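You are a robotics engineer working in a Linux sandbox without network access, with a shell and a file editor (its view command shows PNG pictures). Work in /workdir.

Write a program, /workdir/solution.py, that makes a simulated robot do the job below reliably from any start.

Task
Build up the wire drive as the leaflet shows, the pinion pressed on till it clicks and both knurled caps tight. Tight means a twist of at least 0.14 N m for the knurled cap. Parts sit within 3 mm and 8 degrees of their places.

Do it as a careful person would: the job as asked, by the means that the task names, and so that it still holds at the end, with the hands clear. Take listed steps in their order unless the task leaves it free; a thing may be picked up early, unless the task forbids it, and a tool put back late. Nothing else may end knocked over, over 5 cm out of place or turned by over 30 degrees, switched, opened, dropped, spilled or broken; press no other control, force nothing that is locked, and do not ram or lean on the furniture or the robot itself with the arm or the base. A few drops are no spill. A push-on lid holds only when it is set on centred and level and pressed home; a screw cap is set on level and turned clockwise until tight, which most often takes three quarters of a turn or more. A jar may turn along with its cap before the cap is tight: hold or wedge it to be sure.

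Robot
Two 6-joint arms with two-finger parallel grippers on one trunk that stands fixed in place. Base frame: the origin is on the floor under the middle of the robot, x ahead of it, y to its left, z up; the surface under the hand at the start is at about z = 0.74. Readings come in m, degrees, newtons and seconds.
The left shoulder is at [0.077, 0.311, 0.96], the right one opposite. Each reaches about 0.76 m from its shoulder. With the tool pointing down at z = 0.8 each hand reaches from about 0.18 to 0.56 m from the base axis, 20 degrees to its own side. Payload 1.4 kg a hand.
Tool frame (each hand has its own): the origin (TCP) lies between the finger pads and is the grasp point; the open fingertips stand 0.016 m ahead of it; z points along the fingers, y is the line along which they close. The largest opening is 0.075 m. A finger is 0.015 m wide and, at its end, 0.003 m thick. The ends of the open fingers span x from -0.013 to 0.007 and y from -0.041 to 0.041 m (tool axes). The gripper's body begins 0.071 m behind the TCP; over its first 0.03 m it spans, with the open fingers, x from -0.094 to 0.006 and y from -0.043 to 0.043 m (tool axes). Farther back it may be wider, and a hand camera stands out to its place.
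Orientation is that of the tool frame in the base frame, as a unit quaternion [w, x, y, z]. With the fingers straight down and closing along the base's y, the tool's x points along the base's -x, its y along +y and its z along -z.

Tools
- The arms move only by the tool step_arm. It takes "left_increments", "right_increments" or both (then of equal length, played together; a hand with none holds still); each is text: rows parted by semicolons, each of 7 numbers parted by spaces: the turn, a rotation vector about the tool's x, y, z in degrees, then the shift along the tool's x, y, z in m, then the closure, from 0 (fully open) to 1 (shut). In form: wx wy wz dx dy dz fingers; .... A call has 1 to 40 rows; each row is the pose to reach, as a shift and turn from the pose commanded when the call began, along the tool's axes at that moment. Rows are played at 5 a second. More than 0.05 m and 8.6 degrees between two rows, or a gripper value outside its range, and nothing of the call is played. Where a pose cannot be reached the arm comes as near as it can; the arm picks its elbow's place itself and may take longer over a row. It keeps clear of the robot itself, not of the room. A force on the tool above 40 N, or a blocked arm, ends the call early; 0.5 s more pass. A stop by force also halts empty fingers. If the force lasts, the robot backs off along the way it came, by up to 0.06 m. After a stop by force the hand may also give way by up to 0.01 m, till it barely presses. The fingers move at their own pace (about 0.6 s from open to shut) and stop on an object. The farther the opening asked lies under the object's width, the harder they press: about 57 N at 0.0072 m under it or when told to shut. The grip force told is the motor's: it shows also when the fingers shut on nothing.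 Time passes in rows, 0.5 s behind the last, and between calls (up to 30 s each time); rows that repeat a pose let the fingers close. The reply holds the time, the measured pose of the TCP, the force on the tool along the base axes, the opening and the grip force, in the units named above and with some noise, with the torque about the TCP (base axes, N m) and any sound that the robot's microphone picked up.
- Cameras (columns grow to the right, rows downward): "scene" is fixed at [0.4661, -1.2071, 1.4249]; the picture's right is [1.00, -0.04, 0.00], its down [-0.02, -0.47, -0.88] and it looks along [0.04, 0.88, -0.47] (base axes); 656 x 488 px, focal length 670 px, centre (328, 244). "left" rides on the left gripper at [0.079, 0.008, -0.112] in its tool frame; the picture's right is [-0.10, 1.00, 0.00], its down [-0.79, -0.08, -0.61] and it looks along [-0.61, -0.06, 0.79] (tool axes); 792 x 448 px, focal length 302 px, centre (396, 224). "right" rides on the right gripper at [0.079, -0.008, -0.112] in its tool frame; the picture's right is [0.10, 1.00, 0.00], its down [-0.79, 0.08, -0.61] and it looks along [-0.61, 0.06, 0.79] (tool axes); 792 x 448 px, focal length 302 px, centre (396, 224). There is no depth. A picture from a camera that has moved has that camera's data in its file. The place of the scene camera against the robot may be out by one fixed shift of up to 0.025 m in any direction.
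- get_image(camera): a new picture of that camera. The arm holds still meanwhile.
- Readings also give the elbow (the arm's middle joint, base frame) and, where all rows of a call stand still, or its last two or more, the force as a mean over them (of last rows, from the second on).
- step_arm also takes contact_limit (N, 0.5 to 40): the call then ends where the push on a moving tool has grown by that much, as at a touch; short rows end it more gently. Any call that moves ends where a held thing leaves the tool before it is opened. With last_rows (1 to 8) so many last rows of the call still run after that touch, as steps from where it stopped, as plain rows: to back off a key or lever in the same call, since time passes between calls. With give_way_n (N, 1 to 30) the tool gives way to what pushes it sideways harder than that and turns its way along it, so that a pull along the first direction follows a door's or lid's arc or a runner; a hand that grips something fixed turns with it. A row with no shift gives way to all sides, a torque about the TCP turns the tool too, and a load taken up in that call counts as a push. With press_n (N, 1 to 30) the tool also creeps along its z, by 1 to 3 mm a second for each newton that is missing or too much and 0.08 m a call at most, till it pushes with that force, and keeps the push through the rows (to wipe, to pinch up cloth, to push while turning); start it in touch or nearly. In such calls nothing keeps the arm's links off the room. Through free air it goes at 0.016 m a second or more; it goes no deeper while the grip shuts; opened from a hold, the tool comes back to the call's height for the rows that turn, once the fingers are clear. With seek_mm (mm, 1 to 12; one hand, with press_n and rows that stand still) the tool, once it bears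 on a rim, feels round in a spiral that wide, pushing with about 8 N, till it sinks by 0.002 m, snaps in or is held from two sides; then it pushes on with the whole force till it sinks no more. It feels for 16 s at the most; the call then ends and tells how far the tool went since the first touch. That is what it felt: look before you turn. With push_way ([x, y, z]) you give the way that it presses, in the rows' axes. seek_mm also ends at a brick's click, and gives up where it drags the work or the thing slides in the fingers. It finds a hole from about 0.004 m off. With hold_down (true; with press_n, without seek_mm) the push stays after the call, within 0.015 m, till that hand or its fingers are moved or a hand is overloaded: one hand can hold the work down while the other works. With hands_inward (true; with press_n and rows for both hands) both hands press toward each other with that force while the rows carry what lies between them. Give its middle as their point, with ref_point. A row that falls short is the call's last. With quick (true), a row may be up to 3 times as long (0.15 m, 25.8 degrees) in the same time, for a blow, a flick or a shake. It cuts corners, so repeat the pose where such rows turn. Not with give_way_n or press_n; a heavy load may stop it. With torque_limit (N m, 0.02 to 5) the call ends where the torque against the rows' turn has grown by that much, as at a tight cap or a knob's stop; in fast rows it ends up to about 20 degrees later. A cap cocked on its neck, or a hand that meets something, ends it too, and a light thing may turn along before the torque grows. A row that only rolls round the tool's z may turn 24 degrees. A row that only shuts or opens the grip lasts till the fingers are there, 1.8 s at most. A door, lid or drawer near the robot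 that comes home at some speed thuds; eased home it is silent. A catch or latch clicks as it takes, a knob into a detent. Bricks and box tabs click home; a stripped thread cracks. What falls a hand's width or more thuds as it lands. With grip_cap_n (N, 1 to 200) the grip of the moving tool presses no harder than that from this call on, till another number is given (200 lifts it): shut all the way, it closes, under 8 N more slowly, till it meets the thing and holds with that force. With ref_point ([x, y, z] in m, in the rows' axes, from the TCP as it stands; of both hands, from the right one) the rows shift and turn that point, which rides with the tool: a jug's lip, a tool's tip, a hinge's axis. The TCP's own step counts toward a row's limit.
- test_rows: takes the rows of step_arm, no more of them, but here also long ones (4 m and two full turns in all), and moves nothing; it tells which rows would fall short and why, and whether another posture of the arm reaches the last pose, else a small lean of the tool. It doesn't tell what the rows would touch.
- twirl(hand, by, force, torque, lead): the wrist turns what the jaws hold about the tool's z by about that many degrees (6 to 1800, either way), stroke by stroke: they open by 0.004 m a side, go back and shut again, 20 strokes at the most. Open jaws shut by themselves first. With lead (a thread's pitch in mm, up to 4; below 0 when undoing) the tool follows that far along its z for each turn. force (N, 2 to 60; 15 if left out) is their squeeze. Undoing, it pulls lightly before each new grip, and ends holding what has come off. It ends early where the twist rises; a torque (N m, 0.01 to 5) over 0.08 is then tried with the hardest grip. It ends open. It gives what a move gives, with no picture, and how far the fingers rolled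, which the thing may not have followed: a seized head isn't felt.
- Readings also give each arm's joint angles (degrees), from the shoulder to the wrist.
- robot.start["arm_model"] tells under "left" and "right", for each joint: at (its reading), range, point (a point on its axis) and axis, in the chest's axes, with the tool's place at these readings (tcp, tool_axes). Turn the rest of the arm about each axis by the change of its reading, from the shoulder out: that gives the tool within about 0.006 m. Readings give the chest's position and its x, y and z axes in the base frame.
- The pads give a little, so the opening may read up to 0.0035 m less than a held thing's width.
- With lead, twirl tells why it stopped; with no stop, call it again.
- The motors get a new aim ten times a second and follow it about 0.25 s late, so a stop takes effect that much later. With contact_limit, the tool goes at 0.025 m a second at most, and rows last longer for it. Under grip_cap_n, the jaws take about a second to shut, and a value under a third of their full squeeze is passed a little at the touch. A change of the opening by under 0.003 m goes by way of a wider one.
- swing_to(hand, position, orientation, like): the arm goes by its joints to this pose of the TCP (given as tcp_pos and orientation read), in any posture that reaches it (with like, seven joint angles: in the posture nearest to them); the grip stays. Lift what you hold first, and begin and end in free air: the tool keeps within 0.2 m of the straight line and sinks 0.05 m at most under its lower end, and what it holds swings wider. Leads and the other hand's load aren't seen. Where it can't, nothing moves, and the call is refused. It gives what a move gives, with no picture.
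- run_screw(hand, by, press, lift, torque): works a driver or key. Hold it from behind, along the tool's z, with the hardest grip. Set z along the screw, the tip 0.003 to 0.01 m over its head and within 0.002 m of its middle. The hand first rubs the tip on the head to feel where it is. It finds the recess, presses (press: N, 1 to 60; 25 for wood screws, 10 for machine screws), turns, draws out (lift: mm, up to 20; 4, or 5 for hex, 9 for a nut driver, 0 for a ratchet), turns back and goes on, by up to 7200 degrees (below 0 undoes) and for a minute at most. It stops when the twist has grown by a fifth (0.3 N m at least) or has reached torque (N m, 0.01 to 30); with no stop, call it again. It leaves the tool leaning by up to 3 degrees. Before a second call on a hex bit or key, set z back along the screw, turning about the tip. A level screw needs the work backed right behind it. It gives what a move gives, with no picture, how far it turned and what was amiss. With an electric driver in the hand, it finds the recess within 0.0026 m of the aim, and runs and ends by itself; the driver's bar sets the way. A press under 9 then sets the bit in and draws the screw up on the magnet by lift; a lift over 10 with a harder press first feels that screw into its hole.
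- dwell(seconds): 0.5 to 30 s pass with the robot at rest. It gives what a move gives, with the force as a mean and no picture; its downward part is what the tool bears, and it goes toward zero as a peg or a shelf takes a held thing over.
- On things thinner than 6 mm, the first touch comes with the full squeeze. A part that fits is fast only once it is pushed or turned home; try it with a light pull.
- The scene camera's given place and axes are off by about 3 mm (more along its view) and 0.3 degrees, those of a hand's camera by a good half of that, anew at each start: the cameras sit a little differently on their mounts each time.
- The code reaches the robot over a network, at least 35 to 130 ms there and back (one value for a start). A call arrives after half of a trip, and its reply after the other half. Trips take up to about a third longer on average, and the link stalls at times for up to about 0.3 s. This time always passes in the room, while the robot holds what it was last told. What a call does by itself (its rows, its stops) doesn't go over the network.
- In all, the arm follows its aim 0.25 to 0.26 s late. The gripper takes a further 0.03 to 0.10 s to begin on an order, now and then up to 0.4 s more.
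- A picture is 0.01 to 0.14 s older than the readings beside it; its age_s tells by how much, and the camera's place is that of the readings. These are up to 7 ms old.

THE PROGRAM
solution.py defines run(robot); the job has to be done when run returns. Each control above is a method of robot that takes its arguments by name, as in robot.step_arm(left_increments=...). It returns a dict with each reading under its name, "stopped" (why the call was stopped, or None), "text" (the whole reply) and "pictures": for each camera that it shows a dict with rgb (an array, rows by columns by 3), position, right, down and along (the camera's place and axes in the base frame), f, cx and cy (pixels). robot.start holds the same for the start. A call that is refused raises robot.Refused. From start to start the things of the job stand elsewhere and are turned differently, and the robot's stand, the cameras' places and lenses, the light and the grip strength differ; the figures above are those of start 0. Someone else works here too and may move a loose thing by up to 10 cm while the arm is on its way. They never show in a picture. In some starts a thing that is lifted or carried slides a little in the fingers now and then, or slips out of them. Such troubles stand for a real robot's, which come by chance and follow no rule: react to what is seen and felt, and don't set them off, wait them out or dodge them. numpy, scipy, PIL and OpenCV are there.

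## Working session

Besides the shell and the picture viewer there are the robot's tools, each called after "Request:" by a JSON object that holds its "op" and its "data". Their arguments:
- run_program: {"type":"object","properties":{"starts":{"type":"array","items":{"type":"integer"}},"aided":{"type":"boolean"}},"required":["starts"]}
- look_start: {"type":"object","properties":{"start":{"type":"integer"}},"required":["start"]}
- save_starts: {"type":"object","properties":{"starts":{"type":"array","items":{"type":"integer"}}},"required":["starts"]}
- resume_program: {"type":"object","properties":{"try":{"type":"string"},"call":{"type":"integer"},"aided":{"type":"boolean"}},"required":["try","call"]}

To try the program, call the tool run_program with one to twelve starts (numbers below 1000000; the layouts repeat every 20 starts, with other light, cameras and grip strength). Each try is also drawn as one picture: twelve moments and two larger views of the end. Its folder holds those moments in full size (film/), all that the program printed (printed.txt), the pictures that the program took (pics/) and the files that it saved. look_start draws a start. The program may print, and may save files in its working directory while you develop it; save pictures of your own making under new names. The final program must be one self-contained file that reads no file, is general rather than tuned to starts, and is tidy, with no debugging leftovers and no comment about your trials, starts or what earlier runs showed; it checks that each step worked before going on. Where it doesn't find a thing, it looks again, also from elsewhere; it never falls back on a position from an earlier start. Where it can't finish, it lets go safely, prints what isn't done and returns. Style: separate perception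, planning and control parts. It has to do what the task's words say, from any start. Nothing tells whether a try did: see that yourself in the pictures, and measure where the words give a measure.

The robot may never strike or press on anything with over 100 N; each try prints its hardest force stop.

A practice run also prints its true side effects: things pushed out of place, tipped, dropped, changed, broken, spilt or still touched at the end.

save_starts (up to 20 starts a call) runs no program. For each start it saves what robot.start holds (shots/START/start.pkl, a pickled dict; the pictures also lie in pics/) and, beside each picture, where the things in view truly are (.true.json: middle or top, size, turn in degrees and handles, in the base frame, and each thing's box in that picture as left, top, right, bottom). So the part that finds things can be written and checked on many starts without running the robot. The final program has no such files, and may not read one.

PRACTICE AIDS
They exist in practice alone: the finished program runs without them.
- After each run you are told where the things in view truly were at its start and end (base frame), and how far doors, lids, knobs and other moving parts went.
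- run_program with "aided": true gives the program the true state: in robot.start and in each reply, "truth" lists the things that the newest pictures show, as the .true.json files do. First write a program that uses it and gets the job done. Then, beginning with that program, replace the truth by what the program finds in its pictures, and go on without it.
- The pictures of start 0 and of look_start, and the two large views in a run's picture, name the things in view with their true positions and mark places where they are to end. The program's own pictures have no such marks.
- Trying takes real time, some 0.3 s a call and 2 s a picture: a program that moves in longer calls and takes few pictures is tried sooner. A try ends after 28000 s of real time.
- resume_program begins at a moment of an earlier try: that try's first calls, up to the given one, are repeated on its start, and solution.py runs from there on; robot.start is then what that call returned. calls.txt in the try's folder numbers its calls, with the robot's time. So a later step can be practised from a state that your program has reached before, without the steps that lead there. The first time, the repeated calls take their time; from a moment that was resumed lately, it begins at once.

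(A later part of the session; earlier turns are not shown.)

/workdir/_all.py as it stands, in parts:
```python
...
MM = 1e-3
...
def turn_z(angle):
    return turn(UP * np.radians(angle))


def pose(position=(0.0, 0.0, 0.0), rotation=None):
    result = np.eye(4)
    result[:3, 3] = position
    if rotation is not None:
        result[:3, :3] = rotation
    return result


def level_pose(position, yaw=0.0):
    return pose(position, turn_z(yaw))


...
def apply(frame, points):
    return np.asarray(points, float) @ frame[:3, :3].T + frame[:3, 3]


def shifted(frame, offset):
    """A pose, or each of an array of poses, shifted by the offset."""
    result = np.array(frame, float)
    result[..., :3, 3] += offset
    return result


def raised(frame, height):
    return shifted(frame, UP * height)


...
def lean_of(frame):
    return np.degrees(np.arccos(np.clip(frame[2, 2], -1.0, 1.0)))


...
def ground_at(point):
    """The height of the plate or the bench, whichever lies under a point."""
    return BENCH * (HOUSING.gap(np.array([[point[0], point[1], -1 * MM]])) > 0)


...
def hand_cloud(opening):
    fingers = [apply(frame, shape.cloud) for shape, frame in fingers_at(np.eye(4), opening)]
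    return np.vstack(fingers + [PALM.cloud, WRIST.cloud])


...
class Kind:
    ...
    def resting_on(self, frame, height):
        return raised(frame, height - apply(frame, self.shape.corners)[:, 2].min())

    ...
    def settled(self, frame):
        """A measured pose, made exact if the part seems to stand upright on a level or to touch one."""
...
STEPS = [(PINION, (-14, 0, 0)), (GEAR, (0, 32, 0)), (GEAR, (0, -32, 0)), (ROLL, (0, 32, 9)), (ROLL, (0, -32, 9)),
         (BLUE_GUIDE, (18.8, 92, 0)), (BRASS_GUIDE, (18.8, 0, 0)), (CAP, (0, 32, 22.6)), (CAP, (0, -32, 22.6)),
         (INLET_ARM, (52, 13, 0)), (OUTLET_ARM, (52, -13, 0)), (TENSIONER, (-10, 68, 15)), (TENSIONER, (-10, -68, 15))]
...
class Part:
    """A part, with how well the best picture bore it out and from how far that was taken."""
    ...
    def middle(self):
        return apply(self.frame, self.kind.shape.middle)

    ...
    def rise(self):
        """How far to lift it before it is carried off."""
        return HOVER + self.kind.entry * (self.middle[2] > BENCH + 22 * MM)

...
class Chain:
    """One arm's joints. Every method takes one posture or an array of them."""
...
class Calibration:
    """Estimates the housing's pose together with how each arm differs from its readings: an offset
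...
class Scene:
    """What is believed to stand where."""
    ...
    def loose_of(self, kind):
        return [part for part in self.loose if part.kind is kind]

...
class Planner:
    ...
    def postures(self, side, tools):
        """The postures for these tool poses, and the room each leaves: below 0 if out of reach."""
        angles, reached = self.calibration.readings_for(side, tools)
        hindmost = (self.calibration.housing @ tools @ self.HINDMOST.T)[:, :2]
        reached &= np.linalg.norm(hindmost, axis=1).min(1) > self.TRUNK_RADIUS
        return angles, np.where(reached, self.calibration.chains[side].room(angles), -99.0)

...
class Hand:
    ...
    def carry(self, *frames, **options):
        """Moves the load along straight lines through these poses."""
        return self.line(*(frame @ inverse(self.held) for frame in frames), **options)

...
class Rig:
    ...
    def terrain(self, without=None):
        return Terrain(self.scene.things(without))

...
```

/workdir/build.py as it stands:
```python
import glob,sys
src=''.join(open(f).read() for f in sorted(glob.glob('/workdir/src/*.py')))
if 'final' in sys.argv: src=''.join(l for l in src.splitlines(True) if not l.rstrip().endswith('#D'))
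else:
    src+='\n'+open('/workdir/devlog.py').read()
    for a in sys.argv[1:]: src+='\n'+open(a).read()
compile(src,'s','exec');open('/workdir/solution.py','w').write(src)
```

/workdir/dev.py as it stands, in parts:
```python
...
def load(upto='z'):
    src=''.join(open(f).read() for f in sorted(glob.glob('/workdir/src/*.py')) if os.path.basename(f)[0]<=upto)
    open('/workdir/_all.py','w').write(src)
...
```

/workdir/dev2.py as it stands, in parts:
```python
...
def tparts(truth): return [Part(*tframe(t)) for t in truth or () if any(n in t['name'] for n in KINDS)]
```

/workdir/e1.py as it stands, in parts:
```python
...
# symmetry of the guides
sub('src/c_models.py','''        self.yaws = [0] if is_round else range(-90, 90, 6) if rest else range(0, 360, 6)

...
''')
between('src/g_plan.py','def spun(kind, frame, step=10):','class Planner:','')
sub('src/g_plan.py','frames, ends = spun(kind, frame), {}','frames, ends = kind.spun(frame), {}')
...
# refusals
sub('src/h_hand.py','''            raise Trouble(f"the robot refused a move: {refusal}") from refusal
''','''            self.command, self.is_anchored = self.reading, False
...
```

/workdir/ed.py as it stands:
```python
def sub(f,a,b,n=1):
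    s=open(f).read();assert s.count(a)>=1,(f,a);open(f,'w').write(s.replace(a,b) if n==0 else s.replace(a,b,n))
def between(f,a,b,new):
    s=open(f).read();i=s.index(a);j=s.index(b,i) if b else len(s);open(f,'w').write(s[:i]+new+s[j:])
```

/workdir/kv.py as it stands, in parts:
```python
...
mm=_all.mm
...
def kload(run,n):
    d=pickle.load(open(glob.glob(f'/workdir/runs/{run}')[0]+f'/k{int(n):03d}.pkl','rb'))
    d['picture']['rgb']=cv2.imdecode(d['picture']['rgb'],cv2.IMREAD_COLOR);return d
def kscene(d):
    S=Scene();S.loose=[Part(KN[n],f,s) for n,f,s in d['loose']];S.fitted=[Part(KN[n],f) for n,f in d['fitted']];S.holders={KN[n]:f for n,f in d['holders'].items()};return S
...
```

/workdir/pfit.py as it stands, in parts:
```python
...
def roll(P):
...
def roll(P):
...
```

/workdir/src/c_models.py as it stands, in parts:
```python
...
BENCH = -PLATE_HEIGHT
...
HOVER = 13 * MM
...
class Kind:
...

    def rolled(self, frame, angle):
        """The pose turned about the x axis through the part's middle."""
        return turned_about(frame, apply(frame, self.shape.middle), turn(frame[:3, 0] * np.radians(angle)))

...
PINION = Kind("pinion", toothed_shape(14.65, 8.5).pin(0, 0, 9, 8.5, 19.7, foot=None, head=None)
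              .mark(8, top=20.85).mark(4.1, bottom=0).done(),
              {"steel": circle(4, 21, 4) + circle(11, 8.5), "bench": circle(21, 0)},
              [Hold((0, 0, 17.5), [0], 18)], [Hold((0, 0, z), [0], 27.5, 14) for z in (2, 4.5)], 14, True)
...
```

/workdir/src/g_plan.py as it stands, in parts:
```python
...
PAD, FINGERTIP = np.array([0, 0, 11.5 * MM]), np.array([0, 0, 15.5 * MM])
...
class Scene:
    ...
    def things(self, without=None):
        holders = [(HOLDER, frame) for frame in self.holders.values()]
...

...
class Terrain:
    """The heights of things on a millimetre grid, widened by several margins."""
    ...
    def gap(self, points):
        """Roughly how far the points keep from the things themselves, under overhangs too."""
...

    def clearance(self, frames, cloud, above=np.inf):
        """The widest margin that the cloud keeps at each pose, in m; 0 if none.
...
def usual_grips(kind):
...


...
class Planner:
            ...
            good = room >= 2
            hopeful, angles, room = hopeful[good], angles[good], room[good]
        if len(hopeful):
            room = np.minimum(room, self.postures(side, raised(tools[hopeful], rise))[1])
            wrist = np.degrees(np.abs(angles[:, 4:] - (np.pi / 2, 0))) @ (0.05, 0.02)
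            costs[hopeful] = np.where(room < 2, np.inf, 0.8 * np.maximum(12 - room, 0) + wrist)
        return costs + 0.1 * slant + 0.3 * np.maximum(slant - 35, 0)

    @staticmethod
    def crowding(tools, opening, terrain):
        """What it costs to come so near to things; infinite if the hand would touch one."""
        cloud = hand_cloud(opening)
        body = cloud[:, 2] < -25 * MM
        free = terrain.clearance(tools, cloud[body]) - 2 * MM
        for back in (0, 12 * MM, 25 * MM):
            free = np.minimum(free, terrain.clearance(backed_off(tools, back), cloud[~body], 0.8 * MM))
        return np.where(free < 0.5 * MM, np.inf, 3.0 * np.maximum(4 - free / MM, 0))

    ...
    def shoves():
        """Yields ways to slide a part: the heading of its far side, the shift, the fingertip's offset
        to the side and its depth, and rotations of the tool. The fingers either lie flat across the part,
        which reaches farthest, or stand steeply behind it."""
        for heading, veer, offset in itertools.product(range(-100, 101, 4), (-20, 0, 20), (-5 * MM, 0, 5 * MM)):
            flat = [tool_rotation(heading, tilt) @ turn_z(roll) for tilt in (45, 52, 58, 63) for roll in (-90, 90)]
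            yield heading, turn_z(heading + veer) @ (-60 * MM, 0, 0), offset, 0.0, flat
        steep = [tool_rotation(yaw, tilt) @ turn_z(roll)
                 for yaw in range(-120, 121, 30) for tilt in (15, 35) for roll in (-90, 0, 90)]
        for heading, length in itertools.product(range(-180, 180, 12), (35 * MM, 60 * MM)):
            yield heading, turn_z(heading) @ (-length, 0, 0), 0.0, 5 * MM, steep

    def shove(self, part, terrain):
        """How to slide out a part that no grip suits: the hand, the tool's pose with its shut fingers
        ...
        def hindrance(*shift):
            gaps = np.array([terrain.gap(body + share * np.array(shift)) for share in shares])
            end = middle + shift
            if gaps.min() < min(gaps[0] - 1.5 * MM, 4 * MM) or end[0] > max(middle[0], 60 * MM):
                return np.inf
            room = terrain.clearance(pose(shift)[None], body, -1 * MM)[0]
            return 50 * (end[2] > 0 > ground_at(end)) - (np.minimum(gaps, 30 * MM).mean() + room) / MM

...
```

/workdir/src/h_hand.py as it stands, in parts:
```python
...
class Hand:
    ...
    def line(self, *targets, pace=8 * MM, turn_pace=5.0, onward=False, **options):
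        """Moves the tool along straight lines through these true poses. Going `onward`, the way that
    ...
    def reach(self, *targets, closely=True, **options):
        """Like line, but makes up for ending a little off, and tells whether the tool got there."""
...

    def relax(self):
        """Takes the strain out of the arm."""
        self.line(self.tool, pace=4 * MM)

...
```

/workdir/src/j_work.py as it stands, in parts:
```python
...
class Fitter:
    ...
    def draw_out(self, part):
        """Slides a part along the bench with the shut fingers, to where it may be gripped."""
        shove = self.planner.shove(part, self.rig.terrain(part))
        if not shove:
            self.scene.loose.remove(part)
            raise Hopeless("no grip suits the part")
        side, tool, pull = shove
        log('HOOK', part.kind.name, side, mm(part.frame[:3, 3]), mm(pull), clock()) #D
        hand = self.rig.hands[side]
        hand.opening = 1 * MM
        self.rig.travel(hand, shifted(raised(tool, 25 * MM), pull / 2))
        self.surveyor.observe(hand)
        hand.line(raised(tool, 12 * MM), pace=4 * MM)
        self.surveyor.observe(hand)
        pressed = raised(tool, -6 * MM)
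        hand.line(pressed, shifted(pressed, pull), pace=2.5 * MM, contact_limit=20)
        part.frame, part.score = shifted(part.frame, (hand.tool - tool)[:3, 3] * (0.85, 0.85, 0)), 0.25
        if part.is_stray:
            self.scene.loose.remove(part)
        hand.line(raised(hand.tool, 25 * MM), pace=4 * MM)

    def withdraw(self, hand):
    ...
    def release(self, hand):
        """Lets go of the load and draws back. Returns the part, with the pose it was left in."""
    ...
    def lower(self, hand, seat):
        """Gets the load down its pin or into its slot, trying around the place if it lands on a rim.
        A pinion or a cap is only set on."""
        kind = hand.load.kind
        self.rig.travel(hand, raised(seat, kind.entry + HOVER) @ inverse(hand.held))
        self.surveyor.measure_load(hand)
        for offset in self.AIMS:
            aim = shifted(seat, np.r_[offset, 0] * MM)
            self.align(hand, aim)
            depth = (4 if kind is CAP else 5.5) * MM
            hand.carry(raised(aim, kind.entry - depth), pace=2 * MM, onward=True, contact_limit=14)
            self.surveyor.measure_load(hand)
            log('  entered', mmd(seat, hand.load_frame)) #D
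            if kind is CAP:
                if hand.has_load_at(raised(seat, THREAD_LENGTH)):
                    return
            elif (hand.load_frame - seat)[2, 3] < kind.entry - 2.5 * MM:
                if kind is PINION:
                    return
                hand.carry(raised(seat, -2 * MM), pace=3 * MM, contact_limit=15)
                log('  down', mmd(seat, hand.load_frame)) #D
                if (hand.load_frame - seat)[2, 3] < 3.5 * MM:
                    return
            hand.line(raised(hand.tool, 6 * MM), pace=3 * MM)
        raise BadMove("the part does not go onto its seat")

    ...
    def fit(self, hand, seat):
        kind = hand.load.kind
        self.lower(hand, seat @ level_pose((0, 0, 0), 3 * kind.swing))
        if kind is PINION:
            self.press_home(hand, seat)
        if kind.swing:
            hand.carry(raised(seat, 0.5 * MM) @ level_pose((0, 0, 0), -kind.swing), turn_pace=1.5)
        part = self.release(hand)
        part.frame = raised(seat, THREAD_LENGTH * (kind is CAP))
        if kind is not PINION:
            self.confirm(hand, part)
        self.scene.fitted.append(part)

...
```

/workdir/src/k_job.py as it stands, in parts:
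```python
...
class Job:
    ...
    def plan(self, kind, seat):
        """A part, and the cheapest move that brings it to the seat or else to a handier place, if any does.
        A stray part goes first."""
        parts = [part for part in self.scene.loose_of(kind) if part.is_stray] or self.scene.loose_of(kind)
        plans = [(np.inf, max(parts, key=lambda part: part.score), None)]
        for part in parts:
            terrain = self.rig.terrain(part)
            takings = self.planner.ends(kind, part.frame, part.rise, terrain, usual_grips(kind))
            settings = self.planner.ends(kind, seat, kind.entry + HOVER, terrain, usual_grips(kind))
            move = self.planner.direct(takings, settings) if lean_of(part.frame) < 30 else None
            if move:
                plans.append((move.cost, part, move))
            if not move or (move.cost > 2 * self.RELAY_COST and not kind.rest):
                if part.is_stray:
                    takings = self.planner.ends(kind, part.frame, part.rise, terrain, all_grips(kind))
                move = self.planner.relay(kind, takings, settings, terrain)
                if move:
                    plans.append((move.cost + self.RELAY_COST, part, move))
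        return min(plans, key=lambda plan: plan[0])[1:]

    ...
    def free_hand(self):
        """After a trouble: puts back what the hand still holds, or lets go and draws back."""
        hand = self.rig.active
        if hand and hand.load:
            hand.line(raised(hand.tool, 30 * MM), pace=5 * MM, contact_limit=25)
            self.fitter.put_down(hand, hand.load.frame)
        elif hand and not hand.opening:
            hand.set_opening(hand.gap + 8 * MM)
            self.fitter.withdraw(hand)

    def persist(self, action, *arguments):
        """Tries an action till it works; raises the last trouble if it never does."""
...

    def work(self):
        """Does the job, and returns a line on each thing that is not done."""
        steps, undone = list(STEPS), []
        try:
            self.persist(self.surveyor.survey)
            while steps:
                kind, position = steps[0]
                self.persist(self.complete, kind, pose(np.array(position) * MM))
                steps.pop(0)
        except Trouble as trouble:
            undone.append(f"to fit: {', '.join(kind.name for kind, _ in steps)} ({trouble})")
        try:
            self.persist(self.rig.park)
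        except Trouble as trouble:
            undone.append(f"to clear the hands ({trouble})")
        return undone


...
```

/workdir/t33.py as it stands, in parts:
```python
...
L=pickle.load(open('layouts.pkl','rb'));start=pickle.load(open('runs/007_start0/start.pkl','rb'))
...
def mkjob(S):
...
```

```bash
cd /workdir && cp -r src src_v6 && cat ed.py && PYTHONPATH=. python - <<'E'
from ed import *
g='src/g_plan.py'
sub(g,'''            yield heading, turn_z(heading + veer) @ (-60 * MM, 0, 0), offset, 0.0, flat
''','''            for length in (60 * MM, 85 * MM):
                yield heading, turn_z(heading + veer) @ (-length, 0, 0), offset, 0.0, flat
''')
sub(g,"end[0] > max(middle[0], 60 * MM):","end[0] > max(middle[0] + 12 * MM, 60 * MM):")
sub(g,'''    @staticmethod
    def direct(takings, settings):''','''    def settings(self, kind, seat, terrain):
        """The ends that suit a part both on its seat and swung aside on its way there."""
        ends = self.ends(kind, seat, kind.entry + HOVER, terrain, usual_grips(kind))
        aside = self.ends(kind, kind.swung(seat), kind.entry + HOVER, terrain, usual_grips(kind)) if kind.swing else ends
        return {key: (max(cost, aside[key][0]), frame) for key, (cost, frame) in ends.items() if key in aside}

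    @staticmethod
    def direct(takings, settings):''')
sub('src/c_models.py','''    def rolled(self, frame, angle):''','''    def swung(self, seat, angle=3):
        """The pose on its pin, turned away from the feed roll."""
        return seat @ level_pose((0, 0, 0), angle * self.swing)

    def rolled(self, frame, angle):''')
j='src/j_work.py'
sub(j,"self.lower(hand, seat @ level_pose((0, 0, 0), 3 * kind.swing))","self.lower(hand, kind.swung(seat))")
sub(j,"hand.carry(raised(seat, 0.5 * MM) @ level_pose((0, 0, 0), -kind.swing), turn_pace=1.5)","hand.carry(raised(kind.swung(seat, -1), 0.5 * MM), turn_pace=1.5)")
k='src/k_job.py'
sub(k,"settings = self.planner.ends(kind, seat, kind.entry + HOVER, terrain, usual_grips(kind))","settings = self.planner.settings(kind, seat, terrain)")
E
cat > t39.py <<'E'
from kv import *
import types
run='040_start105';start=pickle.load(open(f'runs/{run}/start.pkl','rb'));d=kload(run,15)
C=Calibration({s:Chain(start,s) for s in('right','left')});C.__dict__.update(d['cal']);P=Planner(C)
S=kscene(d);job=Job.__new__(Job);job.scene=S;job.planner=P;job.rig=types.SimpleNamespace(terrain=lambda w=None:Terrain(S.things(w)))
seat=pose(np.array((-14,0,0))*MM)
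for xy in ((89.8,75.8),(88,74),(92,78),(92,74),(88,78)):
    p=Part(PINION,pose((xy[0]*MM,xy[1]*MM,BENCH)));S.loose.append(p);t=time.time()
    h=P.shove(p,Terrain(S.things(p)));print(xy,h and (h[0],mm(h[2]),180-lean_of(h[1])),time.time()-t)
    S.loose.remove(p)
for y in (115,125,135,145,155):
  o=''
  for x in (80,86,92,100):
    p=Part(PINION,pose((x*MM,y*MM,BENCH)));S.loose.append(p)
    q,m=job.plan(PINION,seat);o+=' %s'%(m and '%s t%d c%.0f'%(m.side[0],m.grip.tilt,m.cost));S.loose.remove(p)
  print(y,o)
E
export OMP_NUM_THREADS=1 OPENBLAS_NUM_THREADS=1; head -12 dev.py; python t39.py
```

```text
def sub(f,a,b,n=1):
    s=open(f).read();assert s.count(a)>=1,(f,a);open(f,'w').write(s.replace(a,b) if n==0 else s.replace(a,b,n))
def between(f,a,b,new):
    s=open(f).read();i=s.index(a);j=s.index(b,i) if b else len(s);open(f,'w').write(s[:i]+new+s[j:])
import glob,pickle,sys,os,time
def load(upto='z'):
    src=''.join(open(f).read() for f in sorted(glob.glob('/workdir/src/*.py')) if os.path.basename(f)[0]<=upto)
    open('/workdir/_all.py','w').write(src)
load(os.environ.get('UPTO','z'))
from _all import *
def campose(p):
    return pose(p['position'],Rotation.from_matrix(np.array([p['right'],p['down'],p['along']]).T).as_matrix())
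def tcp(r,h):
    q=r[h+'_orientation'];return pose(r[h+'_tcp_pos'],Rotation.from_quat([*q[1:],q[0]]).as_matrix())
def draw(view,items,sc=2,crop=None,size=None):
    im=cv2.resize(view.rgb[:,:,::-1],None,fx=sc,fy=sc,interpolation=cv2.INTER_CUBIC)
(89.8, 75.8) ('left', array([ 8.9, 84.5,  0. ]), np.float64(63.0)) 20.19845199584961
(88, 74) ('left', array([ 8.9, 84.5,  0. ]), np.float64(63.0)) 15.15032434463501
(92, 78) ('left', array([ 3. , 84.9,  0. ]), np.float64(52.0)) 17.021847009658813
(92, 74) ('left', array([ 3. , 84.9,  0. ]), np.float64(58.0)) 15.96956753730774
(88, 78) None 14.488198280334473
115  None None l t44 c24 l t40 c14
125  l t44 c17 l t44 c17 l t35 c9 l t30 c8
135  l t30 c7 l t25 c6 l t30 c7 l t30 c7
145  l t25 c5 l t25 c5 l t25 c5 l t30 c6
155  l t25 c5 l t25 c5 l t25 c5 l t30 c6
```

```bash
cd /workdir && PYTHONPATH=. python - <<'E'
from ed import *
g='src/g_plan.py'
sub(g,"end[0] > max(middle[0] + 12 * MM, 60 * MM):","end[0] > max(middle[0] + 25 * MM, 60 * MM):")
sub(g,"return 50 * (end[2] > 0 > ground_at(end)) - (np.minimum(gaps, 30 * MM).mean() + room) / MM",
"""behind = max(end[0] - max(middle[0], 60 * MM), 0)
            return 50 * (end[2] > 0 > ground_at(end)) + (0.3 * behind - np.minimum(gaps, 30 * MM).mean() - room) / MM""")
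E
cat > t39.py <<'E'
from kv import *
import types
run='040_start105';start=pickle.load(open(f'runs/{run}/start.pkl','rb'));d=kload(run,15)
C=Calibration({s:Chain(start,s) for s in('right','left')});C.__dict__.update(d['cal']);P=Planner(C)
S=kscene(d);job=Job.__new__(Job);job.scene=S;job.planner=P;job.rig=types.SimpleNamespace(terrain=lambda w=None:Terrain(S.things(w)))
seat=pose(np.array((-14,0,0))*MM)
for xy in eval(sys.argv[1]):
    p=Part(PINION,pose((xy[0]*MM,xy[1]*MM,BENCH)));S.loose.append(p);t=time.time()
    h=P.shove(p,Terrain(S.things(p)))
    if h:
        side,tool,pull=h;T=Terrain(S.things(p))
        print(xy,side,mm(pull),'slant',round(180-lean_of(tool)),'head',round(np.degrees(np.arctan2(tool[1,2],tool[0,2]))),'tip',mm(apply(tool,FINGERTIP)-p.frame[:3,3]),'clear',mm(T.clearance(np.array([shifted(tool,s*pull) for s in (0,.25,.5,1)]),hand_cloud(0),0.8*MM)),round(time.time()-t),flush=True)
    else: print(xy,None)
    S.loose.remove(p)
E
export OMP_NUM_THREADS=1 OPENBLAS_NUM_THREADS=1; python t39.py "(89.8,75.8),(88,74),(92,78),(91,76),(88,78),(87,76)" & sleep 3; python t39.py "(90,70),(90,60),(90,85),(90,95),(90,105),(86,115)"; wait
```

```text
(89.8, 75.8) left [ 8.9 84.5  0. ] slant 63 head -76 tip [  4.2 -17.2  19.7] clear [ 1.  6. 15.  4.] 20
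(90, 70) left [ 3.  84.9  0. ] slant 52 head -72 tip [ 10.2 -15.4  19.7] clear [ 2.  6. 15. 15.] 20
(88, 74) left [ 8.9 84.5  0. ] slant 63 head -76 tip [  9.  -16.   19.7] clear [ 3. 10. 15.  6.] 17
(90, 60) left [ 8.9 84.5  0. ] slant 63 head -76 tip [  9.  -16.   19.7] clear [ 2.  6. 15. 15.] 20
(92, 78) left [ 3.  84.9  0. ] slant 52 head -72 tip [  5.4 -17.   19.7] clear [ 1.  6. 15. 15.] 18
(90, 85) left [ 8.9 84.5  0. ] slant 58 head -76 tip [  4.2 -17.2  19.7] clear [ 3. 10. 15. 15.] 18
(90, 95) left [ 3.  84.9  0. ] slant 52 head -72 tip [  5.4 -17.   19.7] clear [ 4. 10. 15. 15.] 12
(91, 76) left [ 3.  84.9  0. ] slant 52 head -72 tip [ 10.2 -15.4  19.7] clear [ 4. 10. 15. 15.] 19
(90, 105) left [ 17.5 -30.3   0. ] slant 35 head -60 tip [-9.  15.6 19.7] clear [6. 6. 6. 6.] 14
(88, 78) None
(87, 76) None
(86, 115) left [-31.8  78.8   0. ] slant 45 head -68 tip [  6.6 -16.6  19.7] clear [ 6. 10. 15. 15.] 40
```

```bash
cd /workdir && PYTHONPATH=. python - <<'E'
from ed import *
g='src/g_plan.py'
between(g,"        @functools.lru_cache(None)\n        def hindrance","        for heading, shift, offset, depth, rotations in self.shoves():",'''        def shadow(point):
            return max(135 * MM - abs(point[1]), 0) * (point[0] > 70 * MM)

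        @functools.lru_cache(None)
        def hindrance(*shift):
            gaps = np.array([terrain.gap(body + share * np.array(shift)) for share in shares])
            end = middle + shift
            if (gaps.min() < min(gaps[0] - 1.5 * MM, 2 * MM) or shadow(end) > shadow(middle)
                    or end[0] > max(middle[0] + 12 * MM, 60 * MM)):
                return np.inf
            room = terrain.clearance(pose(shift)[None], body, -1 * MM)[0] + np.minimum(gaps, 30 * MM).mean()
            return 50 * (end[2] > 0 > ground_at(end)) + (0.3 * shadow(end) - room) / MM

''')
E
export OMP_NUM_THREADS=1 OPENBLAS_NUM_THREADS=1; python t39.py "(89.8,75.8),(88,74),(92,78),(91,76),(88,78),(87,76)" & sleep 3; python t39.py "(90,70),(90,50),(89,77),(90,105),(86,115),(100,-80)"; wait
```

```text
(89.8, 75.8) left [ 3.  84.9  0. ] slant 52 head -72 tip [ 10.2 -15.4  19.7] clear [ 3. 10. 15. 15.] 18
(90, 70) left [ 3.  84.9  0. ] slant 52 head -72 tip [ 10.2 -15.4  19.7] clear [ 2.  6. 15. 15.] 19
(88, 74) left [ 3.  84.9  0. ] slant 52 head -72 tip [ 10.2 -15.4  19.7] clear [ 1.  6. 15. 15.] 17
(92, 78) left [-3.  84.9  0. ] slant 45 head -68 tip [ 11.3 -14.8  19.7] clear [ 3. 10. 15. 15.] 17
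(90, 50) None
(89, 77) left [ 3.  84.9  0. ] slant 52 head -72 tip [ 10.2 -15.4  19.7] clear [ 3. 10. 15. 15.] 17
(90, 105) left [-3.  84.9  0. ] slant 45 head -68 tip [  6.6 -16.6  19.7] clear [ 6. 15. 15. 15.] 6
(91, 76) left [ 3.  84.9  0. ] slant 52 head -72 tip [ 10.2 -15.4  19.7] clear [ 4. 10. 15. 15.] 18
(88, 78) left [ 3.  84.9  0. ] slant 52 head -72 tip [ 10.2 -15.4  19.7] clear [ 2.  6. 15. 15.] 17
(86, 115) left [-31.8  78.8   0. ] slant 45 head -68 tip [  6.6 -16.6  19.7] clear [ 6. 10. 15. 15.] 33
(87, 76) left [ 8.9 84.5  0. ] slant 63 head -76 tip [  9.  -16.   19.7] clear [ 3. 10. 15.  4.] 17
(100, -80) right [ -8.9 -84.5   0. ] slant 45 head 64 tip [ 7.6 16.3 19.7] clear [ 4. 10. 15. 15.] 19
```

```bash
cd /workdir && PYTHONPATH=. python - <<'E'
from ed import *
sub('src/h_hand.py','''    def relax(self):''','''    def rise(self, height, **options):
        """Moves straight up by this height, or by as much of it as is within reach."""
        for share in (1, 0.7, 0.4):
            with contextlib.suppress(BadMove):
                return self.line(raised(self.tool, share * height), **options)

    def relax(self):''')
k='src/k_job.py'
sub(k,"hand.line(raised(hand.tool, 30 * MM), pace=5 * MM, contact_limit=25)","hand.rise(30 * MM, pace=5 * MM, contact_limit=25)")
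sub(k,'''    def work(self):''','''    def clear_hands(self):
        """Parks the hands. A load that cannot be put back is lowered onto whatever lies under it."""
        with contextlib.suppress(Trouble):
            return self.persist(self.rig.park)
        hand = self.rig.active
        if hand.load:
            with contextlib.suppress(BadMove):
                hand.carry(hand.load.kind.resting_on(hand.load_frame, BENCH), pace=3 * MM, contact_limit=12)
            self.fitter.release(hand)
        self.persist(self.rig.park)

    def work(self):''')
sub(k,'''            self.persist(self.rig.park)
        except Trouble as trouble:
            undone.append(f"to clear''','''            self.clear_hands()
        except Trouble as trouble:
            undone.append(f"to clear''')
j='src/j_work.py'
sub(j,"        hand.line(raised(hand.tool, 25 * MM), pace=4 * MM)\n","        hand.rise(25 * MM, pace=4 * MM)\n")
sub(j,"            hand.line(raised(hand.tool, 6 * MM), pace=3 * MM)\n","            hand.rise(6 * MM, pace=3 * MM)\n")
E
cat > t40.py <<'E'
from t33 import *
for n in eval(sys.argv[1]):
    S=Scene();S.loose=tparts(L[n]);S.holders={p.kind:p.frame for p in S.loose if p.kind.rest}
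    for p in S.loose: p.frame=p.kind.settled(p.frame)
    job=mkjob(S);out='L%d'%n
    for k,pos in STEPS:
        seat=pose(np.array(pos)*MM)
        if not S.loose_of(k): out+=' | %s missing'%k.name;S.fitted.append(Part(k,seat));continue
        if k.is_round and len(sys.argv)<3: S.loose.remove(S.loose_of(k)[0]);S.fitted.append(Part(k,seat));continue
        p,m=job.plan(k,seat)
        if m:
            r=P.postures(m.side,np.array([raised(m.source,p.rise)@m.grip.tool,raised(k.swung(m.target),k.entry+HOVER)@m.grip.tool]))[1]
            out+=' | %s %s h%d t%d c%.0f r%.0f/%.0f%s'%(k.name[:4],m.side[0],k.holds.index(m.grip.hold),m.grip.tilt,m.cost,*r,'' if np.allclose(m.target[:3,3],seat[:3,3]) else ' RELAY')
        else: out+=' | %s NONE'%k.name[:4]
        S.loose.remove(p);S.fitted.append(Part(k,seat))
    print(out,flush=True)
E
export OMP_NUM_THREADS=1 OPENBLAS_NUM_THREADS=1; (ulimit -v 2500000; timeout 500 python t40.py "range(0,10)" all > t3a.out 2>&1) & sleep 3; (ulimit -v 2500000; timeout 500 python t40.py "range(10,20)" all > t3b.out 2>&1); wait; cat t3a.out t3b.out
```

```text
L0 | pini r h0 t20 c4 r20/33 | driv l h0 t25 c5 r52/14 | driv l h0 t35 c7 r68/20 | feed r h0 t30 c6 r59/41 | feed l h0 t35 c7 r55/23 | blue r h0 t35 c9 r55/15 | bras r h1 t25 c12 r70/24 | knur l h0 t25 c5 r60/16 | knur l h0 t35 c7 r29/21 | inle r h0 t35 c15 r37/14 | outl r h0 t30 c14 r24/27 | tens r h1 t25 c16 r43/19 | tens r h1 t8 c14 r12/10
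L1 | pini r h0 t-10 c7 r14/17 | driv l h0 t25 c5 r49/14 | driv l h0 t35 c7 r58/20 | feed l h0 t25 c6 r45/13 | feed l h0 t35 c7 r35/23 | blue r h0 t35 c9 r55/15 | bras r h1 t25 c12 r70/24 | knur l h0 t25 c5 r45/16 | knur l h0 t35 c7 r28/21 | inle r h2 t30 c15 r40/16 | outl r h0 t30 c14 r24/27 | tens r h0 t35 c11 r57/19 | tens r h1 t8 c12 r17/11
L2 | pini r h0 t25 c5 r23/43 | driv l h0 t25 c5 r62/14 | driv l h0 t35 c7 r49/20 | feed l h0 t25 c6 r48/13 | feed l h0 t35 c7 r51/23 | blue r h0 t35 c9 r55/15 | bras r h1 t25 c12 r70/24 | knur l h0 t25 c5 r64/16 | knur l h0 t35 c7 r61/21 | inlet pressure arm missing | outl r h0 t44 c22 r18/54 | tens r h0 t35 c12 r28/19 | tens r h1 t25 c17 r12/42
L3 | pini r h0 t20 c5 r11/33 | driv l h0 t25 c5 r49/14 | driv r h0 t30 c6 r26/51 | feed l h0 t25 c6 r50/13 | feed l h0 t35 c7 r35/23 | blue r h0 t35 c9 r55/15 | bras r h1 t25 c12 r70/24 | knur l h0 t25 c5 r61/16 | knur l h0 t35 c7 r51/21 | inle r h0 t35 c15 r62/14 | outl r h0 t44 c25 r9/54 | tens r h0 t35 c12 r45/19 | tens r h0 t20 c13 r10/25
L4 | pini r h0 t25 c5 r22/43 | driv l h0 t25 c5 r70/14 | driv l h0 t35 c7 r41/20 | feed l h0 t25 c6 r46/13 | feed l h0 t35 c7 r16/23 | blue r h0 t35 c9 r55/15 | bras r h1 t25 c12 r70/24 | knur l h0 t25 c5 r51/16 | knur l h0 t35 c7 r57/21 | inle NONE | outl r h0 t25 c13 r45/12 | tens r h0 t35 c12 r38/19 | tens r h1 t20 c14 r14/34
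L5 | pini NONE | driv r h0 t25 c5 r24/27 | driv l h0 t35 c7 r59/20 | feed l h0 t30 c7 r26/27 | feed l h0 t35 c8 r68/23 | blue r h0 t35 c9 r55/15 | bras r h1 t25 c12 r70/24 | knur l h0 t25 c5 r61/16 | knur l h0 t40 c11 r13/34 | inle r h0 t35 c15 r62/14 | outl r h0 t25 c13 r28/12 | tens r h0 t35 c12 r23/19 | tens r h0 t25 c9 r16/36
L6 | pini l h0 t25 c5 r69/12 | driv l h0 t25 c5 r55/14 | driv l h0 t35 c7 r37/20 | feed r h0 t20 c4 r32/15 | feed l h0 t35 c7 r30/23 | blue r h0 t35 c9 r55/15 | bras r h1 t25 c12 r70/24 | knur l h0 t25 c5 r44/16 | knur l h0 t35 c7 r68/21 | inle r h0 t44 c22 r17/35 | outl r h0 t25 c13 r43/12 | tens r h0 t35 c12 r42/19 | tens r h1 t14 c13 r14/24
L7 | pini r h0 t20 c4 r27/33 | driv r h0 t25 c5 r23/27 | driv l h0 t35 c7 r43/20 | feed l h0 t25 c6 r44/13 | feed l h0 t35 c7 r64/23 | blue r h0 t35 c9 r55/15 | bras r h1 t25 c12 r70/24 | knur l h0 t30 c6 r17/30 | knur l h0 t35 c7 r13/21 | inle r h0 t35 c15 r52/14 | outl r h0 t44 c22 r14/54 | tens r h0 t35 c12 r43/19 | tens r h1 t8 c12 r35/11
L8 | pini r h0 t20 c4 r16/33 | driv l h0 t25 c5 r55/14 | driv l h0 t35 c7 r64/20 | feed r h0 t20 c5 r50/15 | feed l h0 t35 c7 r44/23 | blue r h0 t35 c9 r55/15 | bras r h1 t25 c12 r70/24 | knur l h0 t25 c5 r59/16 | knur l h0 t35 c7 r65/21 | inle r h0 t44 c26 r9/35 | outl r h1 t35 c12 r42/12 | tens r h0 t35 c12 r37/19 | tens r h0 t25 c9 r32/36
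L9 | pini l h0 t25 c5 r70/12 | driv r h0 t20 c5 r15/11 | driv l h0 t35 c7 r31/20 | feed l h0 t25 c6 r45/13 | feed l h0 t35 c7 r58/23 | blue r h0 t35 c9 r55/15 | bras r h1 t25 c12 r70/24 | knur l h0 t25 c5 r13/16 | knur l h0 t35 c7 r68/21 | inle r h0 t35 c15 r42/14 | outl r h0 t25 c13 r16/12 | tens r h0 t35 c12 r54/19 | tens r h1 t8 c12 r55/11
L10 | pini l h0 t25 c5 r44/12 | driv r h0 t20 c5 r26/11 | driv l h0 t35 c7 r39/20 | feed l h0 t30 c7 r25/27 | feed l h0 t35 c14 r23/23 | blue r h0 t35 c9 r55/15 | bras r h1 t25 c12 r70/24 | knur l h0 t25 c5 r70/16 | knur l h0 t35 c7 r59/21 | inle r h2 t40 c34 r20/71 RELAY | outl r h0 t35 c19 r7/38 | tens r h0 t35 c12 r41/19 | tens r h1 t8 c12 r53/11
L11 | pini l h0 t25 c5 r71/12 | driv r h0 t20 c5 r27/11 | driv l h0 t35 c7 r70/20 | feed l h0 t25 c6 r46/13 | feed l h0 t35 c7 r30/23 | blue r h0 t35 c9 r55/15 | bras r h1 t25 c12 r70/24 | knur l h0 t25 c5 r70/16 | knur l h0 t35 c7 r60/21 | inle r h0 t35 c15 r55/14 | outl r h0 t30 c14 r15/27 | tens r h0 t35 c12 r28/19 | tens r h0 t25 c9 r24/36
L12 | pini l h0 t25 c5 r71/12 | driv r h0 t20 c5 r37/11 | driv l h0 t35 c7 r50/20 | feed l h0 t25 c6 r42/13 | feed l h0 t35 c7 r31/23 | blue r h0 t35 c9 r55/15 | bras r h1 t25 c12 r70/24 | knur l h0 t25 c5 r49/16 | knur l h0 t40 c11 r19/34 | inle r h0 t35 c15 r31/14 | outl r h0 t30 c15 r13/27 | tens r h0 t35 c11 r34/19 | tens r h0 t25 c9 r19/36
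L13 | pini r h0 t20 c4 r27/33 | driv l h0 t25 c5 r50/14 | driv l h0 t35 c7 r29/20 | feed l h0 t25 c6 r19/13 | feed l h0 t35 c7 r36/23 | blue r h0 t35 c9 r55/15 | bras r h1 t25 c12 r70/24 | knur l h0 t25 c5 r49/16 | knur l h0 t35 c7 r58/21 | inle r h0 t35 c15 r52/14 | outl r h0 t55 c36 r7/68 | tens r h0 t35 c11 r64/19 | tens r h1 t8 c12 r55/11
L14 | pini l h0 t25 c5 r68/12 | driv r h0 t25 c5 r17/27 | driv l h0 t35 c7 r60/20 | feed r h0 t25 c5 r43/30 | feed l h0 t35 c7 r66/23 | blue r h0 t35 c9 r55/15 | bras r h1 t25 c12 r70/24 | knur l h0 t25 c5 r62/16 | knur l h0 t35 c10 r8/21 | inle r h0 t35 c15 r63/14 | outl r h0 t25 c13 r29/12 | tens r h0 t35 c12 r19/19 | tens r h0 t20 c12 r11/25
L15 | pini l h0 t25 c5 r65/12 | driv l h0 t25 c5 r46/14 | driv l h0 t35 c7 r69/20 | feed r h0 t20 c4 r25/15 | feed l h0 t35 c7 r35/23 | blue r h0 t35 c9 r55/15 | bras r h1 t25 c12 r70/24 | knur l h0 t25 c5 r70/16 | knur l h0 t35 c7 r72/21 | inle r h2 t30 c21 r5/16 | outl r h1 t35 c13 r19/12 | tens r h0 t35 c12 r28/19 | tens r h1 t8 c12 r53/11
L16 | pini r h0 t25 c5 r12/43 | driv l h0 t25 c5 r64/14 | driv r h0 t30 c6 r17/51 | feed l h0 t25 c6 r49/13 | feed l h0 t35 c7 r56/23 | blue r h0 t35 c9 r55/15 | bras r h1 t25 c12 r70/24 | knur l h0 t25 c5 r44/16 | knur l h0 t35 c7 r50/21 | inle r h0 t35 c15 r32/14 | outl r h0 t40 c20 r12/47 | tens r h0 t35 c11 r47/19 | tens r h0 t25 c9 r19/36
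L17 | pini r h0 t14 c3 r49/16 | driv r h0 t25 c5 r14/27 | driv l h0 t35 c7 r70/20 | feed l h0 t35 c8 r22/38 | feed roll missing | blue r h0 t35 c9 r55/15 | bras r h1 t25 c12 r70/24 | knur l h0 t25 c5 r64/16 | knur l h0 t35 c7 r55/21 | inle r h2 t30 c16 r60/16 | outl r h0 t25 c13 r28/12 | tens r h0 t35 c12 r24/19 | tens r h0 t20 c11 r12/25
L18 | pini r h0 t14 c3 r50/16 | driv r h0 t20 c5 r27/11 | driv l h0 t35 c7 r65/20 | feed l h0 t25 c6 r31/13 | feed l h0 t35 c7 r24/23 | blue r h0 t35 c9 r55/15 | bras r h1 t25 c12 r70/24 | knur l h0 t25 c5 r37/16 | knur l h0 t35 c7 r47/21 | inle r h0 t35 c15 r53/14 | outl r h0 t50 c27 r17/63 | tens r h0 t35 c12 r51/19 | tens r h0 t25 c9 r34/36
L19 | pini NONE | driv r h0 t25 c5 r20/27 | driv r h0 t30 c6 r25/51 | feed l h0 t25 c6 r26/13 | feed l h0 t35 c9 r66/23 | blue r h0 t35 c9 r55/15 | bras r h1 t25 c12 r70/24 | knur l h0 t25 c5 r58/16 | knur l h0 t35 c7 r46/21 | inle r h0 t35 c15 r47/14 | outl r h0 t40 c19 r20/47 | tens r h0 t35 c12 r28/19 | tens r h0 t25 c9 r28/36
```

```bash
cd /workdir && cat > t41.py <<'E'
from t33 import *
for n,name in ((19,'pinion'),(4,'inlet')):
    S=Scene();S.loose=tparts(L[n]);S.holders={p.kind:p.frame for p in S.loose if p.kind.rest}
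    for p in S.loose: p.frame=p.kind.settled(p.frame)
    job=mkjob(S)
    for k,pos in STEPS:
        seat=pose(np.array(pos)*MM);p=S.loose_of(k)[0]
        if name in k.name:
            f0=p.frame
            for dx,dy in ((0,0),(-2,2),(2,2),(-2,-2),(2,-2)):
                p.frame=shifted(f0,np.array((dx,dy,0))*MM)
                if job.plan(k,seat)[1]: print(n,dx,dy,'direct');continue
                h=P.shove(p,Terrain(S.things(p)))
                if not h: print(n,dx,dy,None);continue
                a=mm(p.middle);p.frame=shifted(p.frame,h[2]*0.82);q,m=job.plan(k,seat)
                print(n,a,h[0],mm(h[2]),round(180-lean_of(h[1])),'->',m and (m.side,m.grip.tilt,round(m.cost),mm(m.target[:3,3])),flush=True)
            break
        S.loose.remove(p);S.fitted.append(Part(k,seat))
E
export OMP_NUM_THREADS=1 OPENBLAS_NUM_THREADS=1; ulimit -v 2500000; timeout 550 python t41.py; python build.py; awk 'length>120 && !/#D$/' src/*.py
```

```text
19 [ 95.   68.  -58.2] left [-3.  84.9  0. ] 52 -> ('left', 30, 6, array([-14.,   0.,   0.]))
19 [ 93.   70.  -58.2] left [-3.  84.9  0. ] 52 -> ('left', 30, 6, array([-14.,   0.,   0.]))
19 [ 97.   70.  -58.2] left [-3.  84.9  0. ] 52 -> ('left', 30, 6, array([-14.,   0.,   0.]))
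19 [ 93.   66.  -58.2] left [ 3.  84.9  0. ] 58 -> ('left', 30, 6, array([-14.,   0.,   0.]))
19 [ 97.   66.  -58.2] left [-3.  84.9  0. ] 58 -> ('left', 30, 6, array([-14.,   0.,   0.]))
4 [107.  -88.  -51.5] right [-14.5 -58.2   0. ] 45 -> ('right', 30, 16, array([52., 13.,  0.]))
4 [105.  -86.  -51.5] right [-14.8 -83.7   0. ] 45 -> ('right', 30, 16, array([52., 13.,  0.]))
4 [109.  -86.  -51.5] right [  6.3 -59.7   0. ] 35 -> ('right', 30, 16, array([52., 13.,  0.]))
4 [105.  -90.  -51.5] right [-14.5 -58.2   0. ] 45 -> ('right', 30, 16, array([52., 13.,  0.]))
4 [109.  -90.  -51.5] right [  6.3 -59.7   0. ] 35 -> ('right', 35, 15, array([52., 13.,  0.]))
        aside = self.ends(kind, kind.swung(seat), kind.entry + HOVER, terrain, usual_grips(kind)) if kind.swing else ends
```

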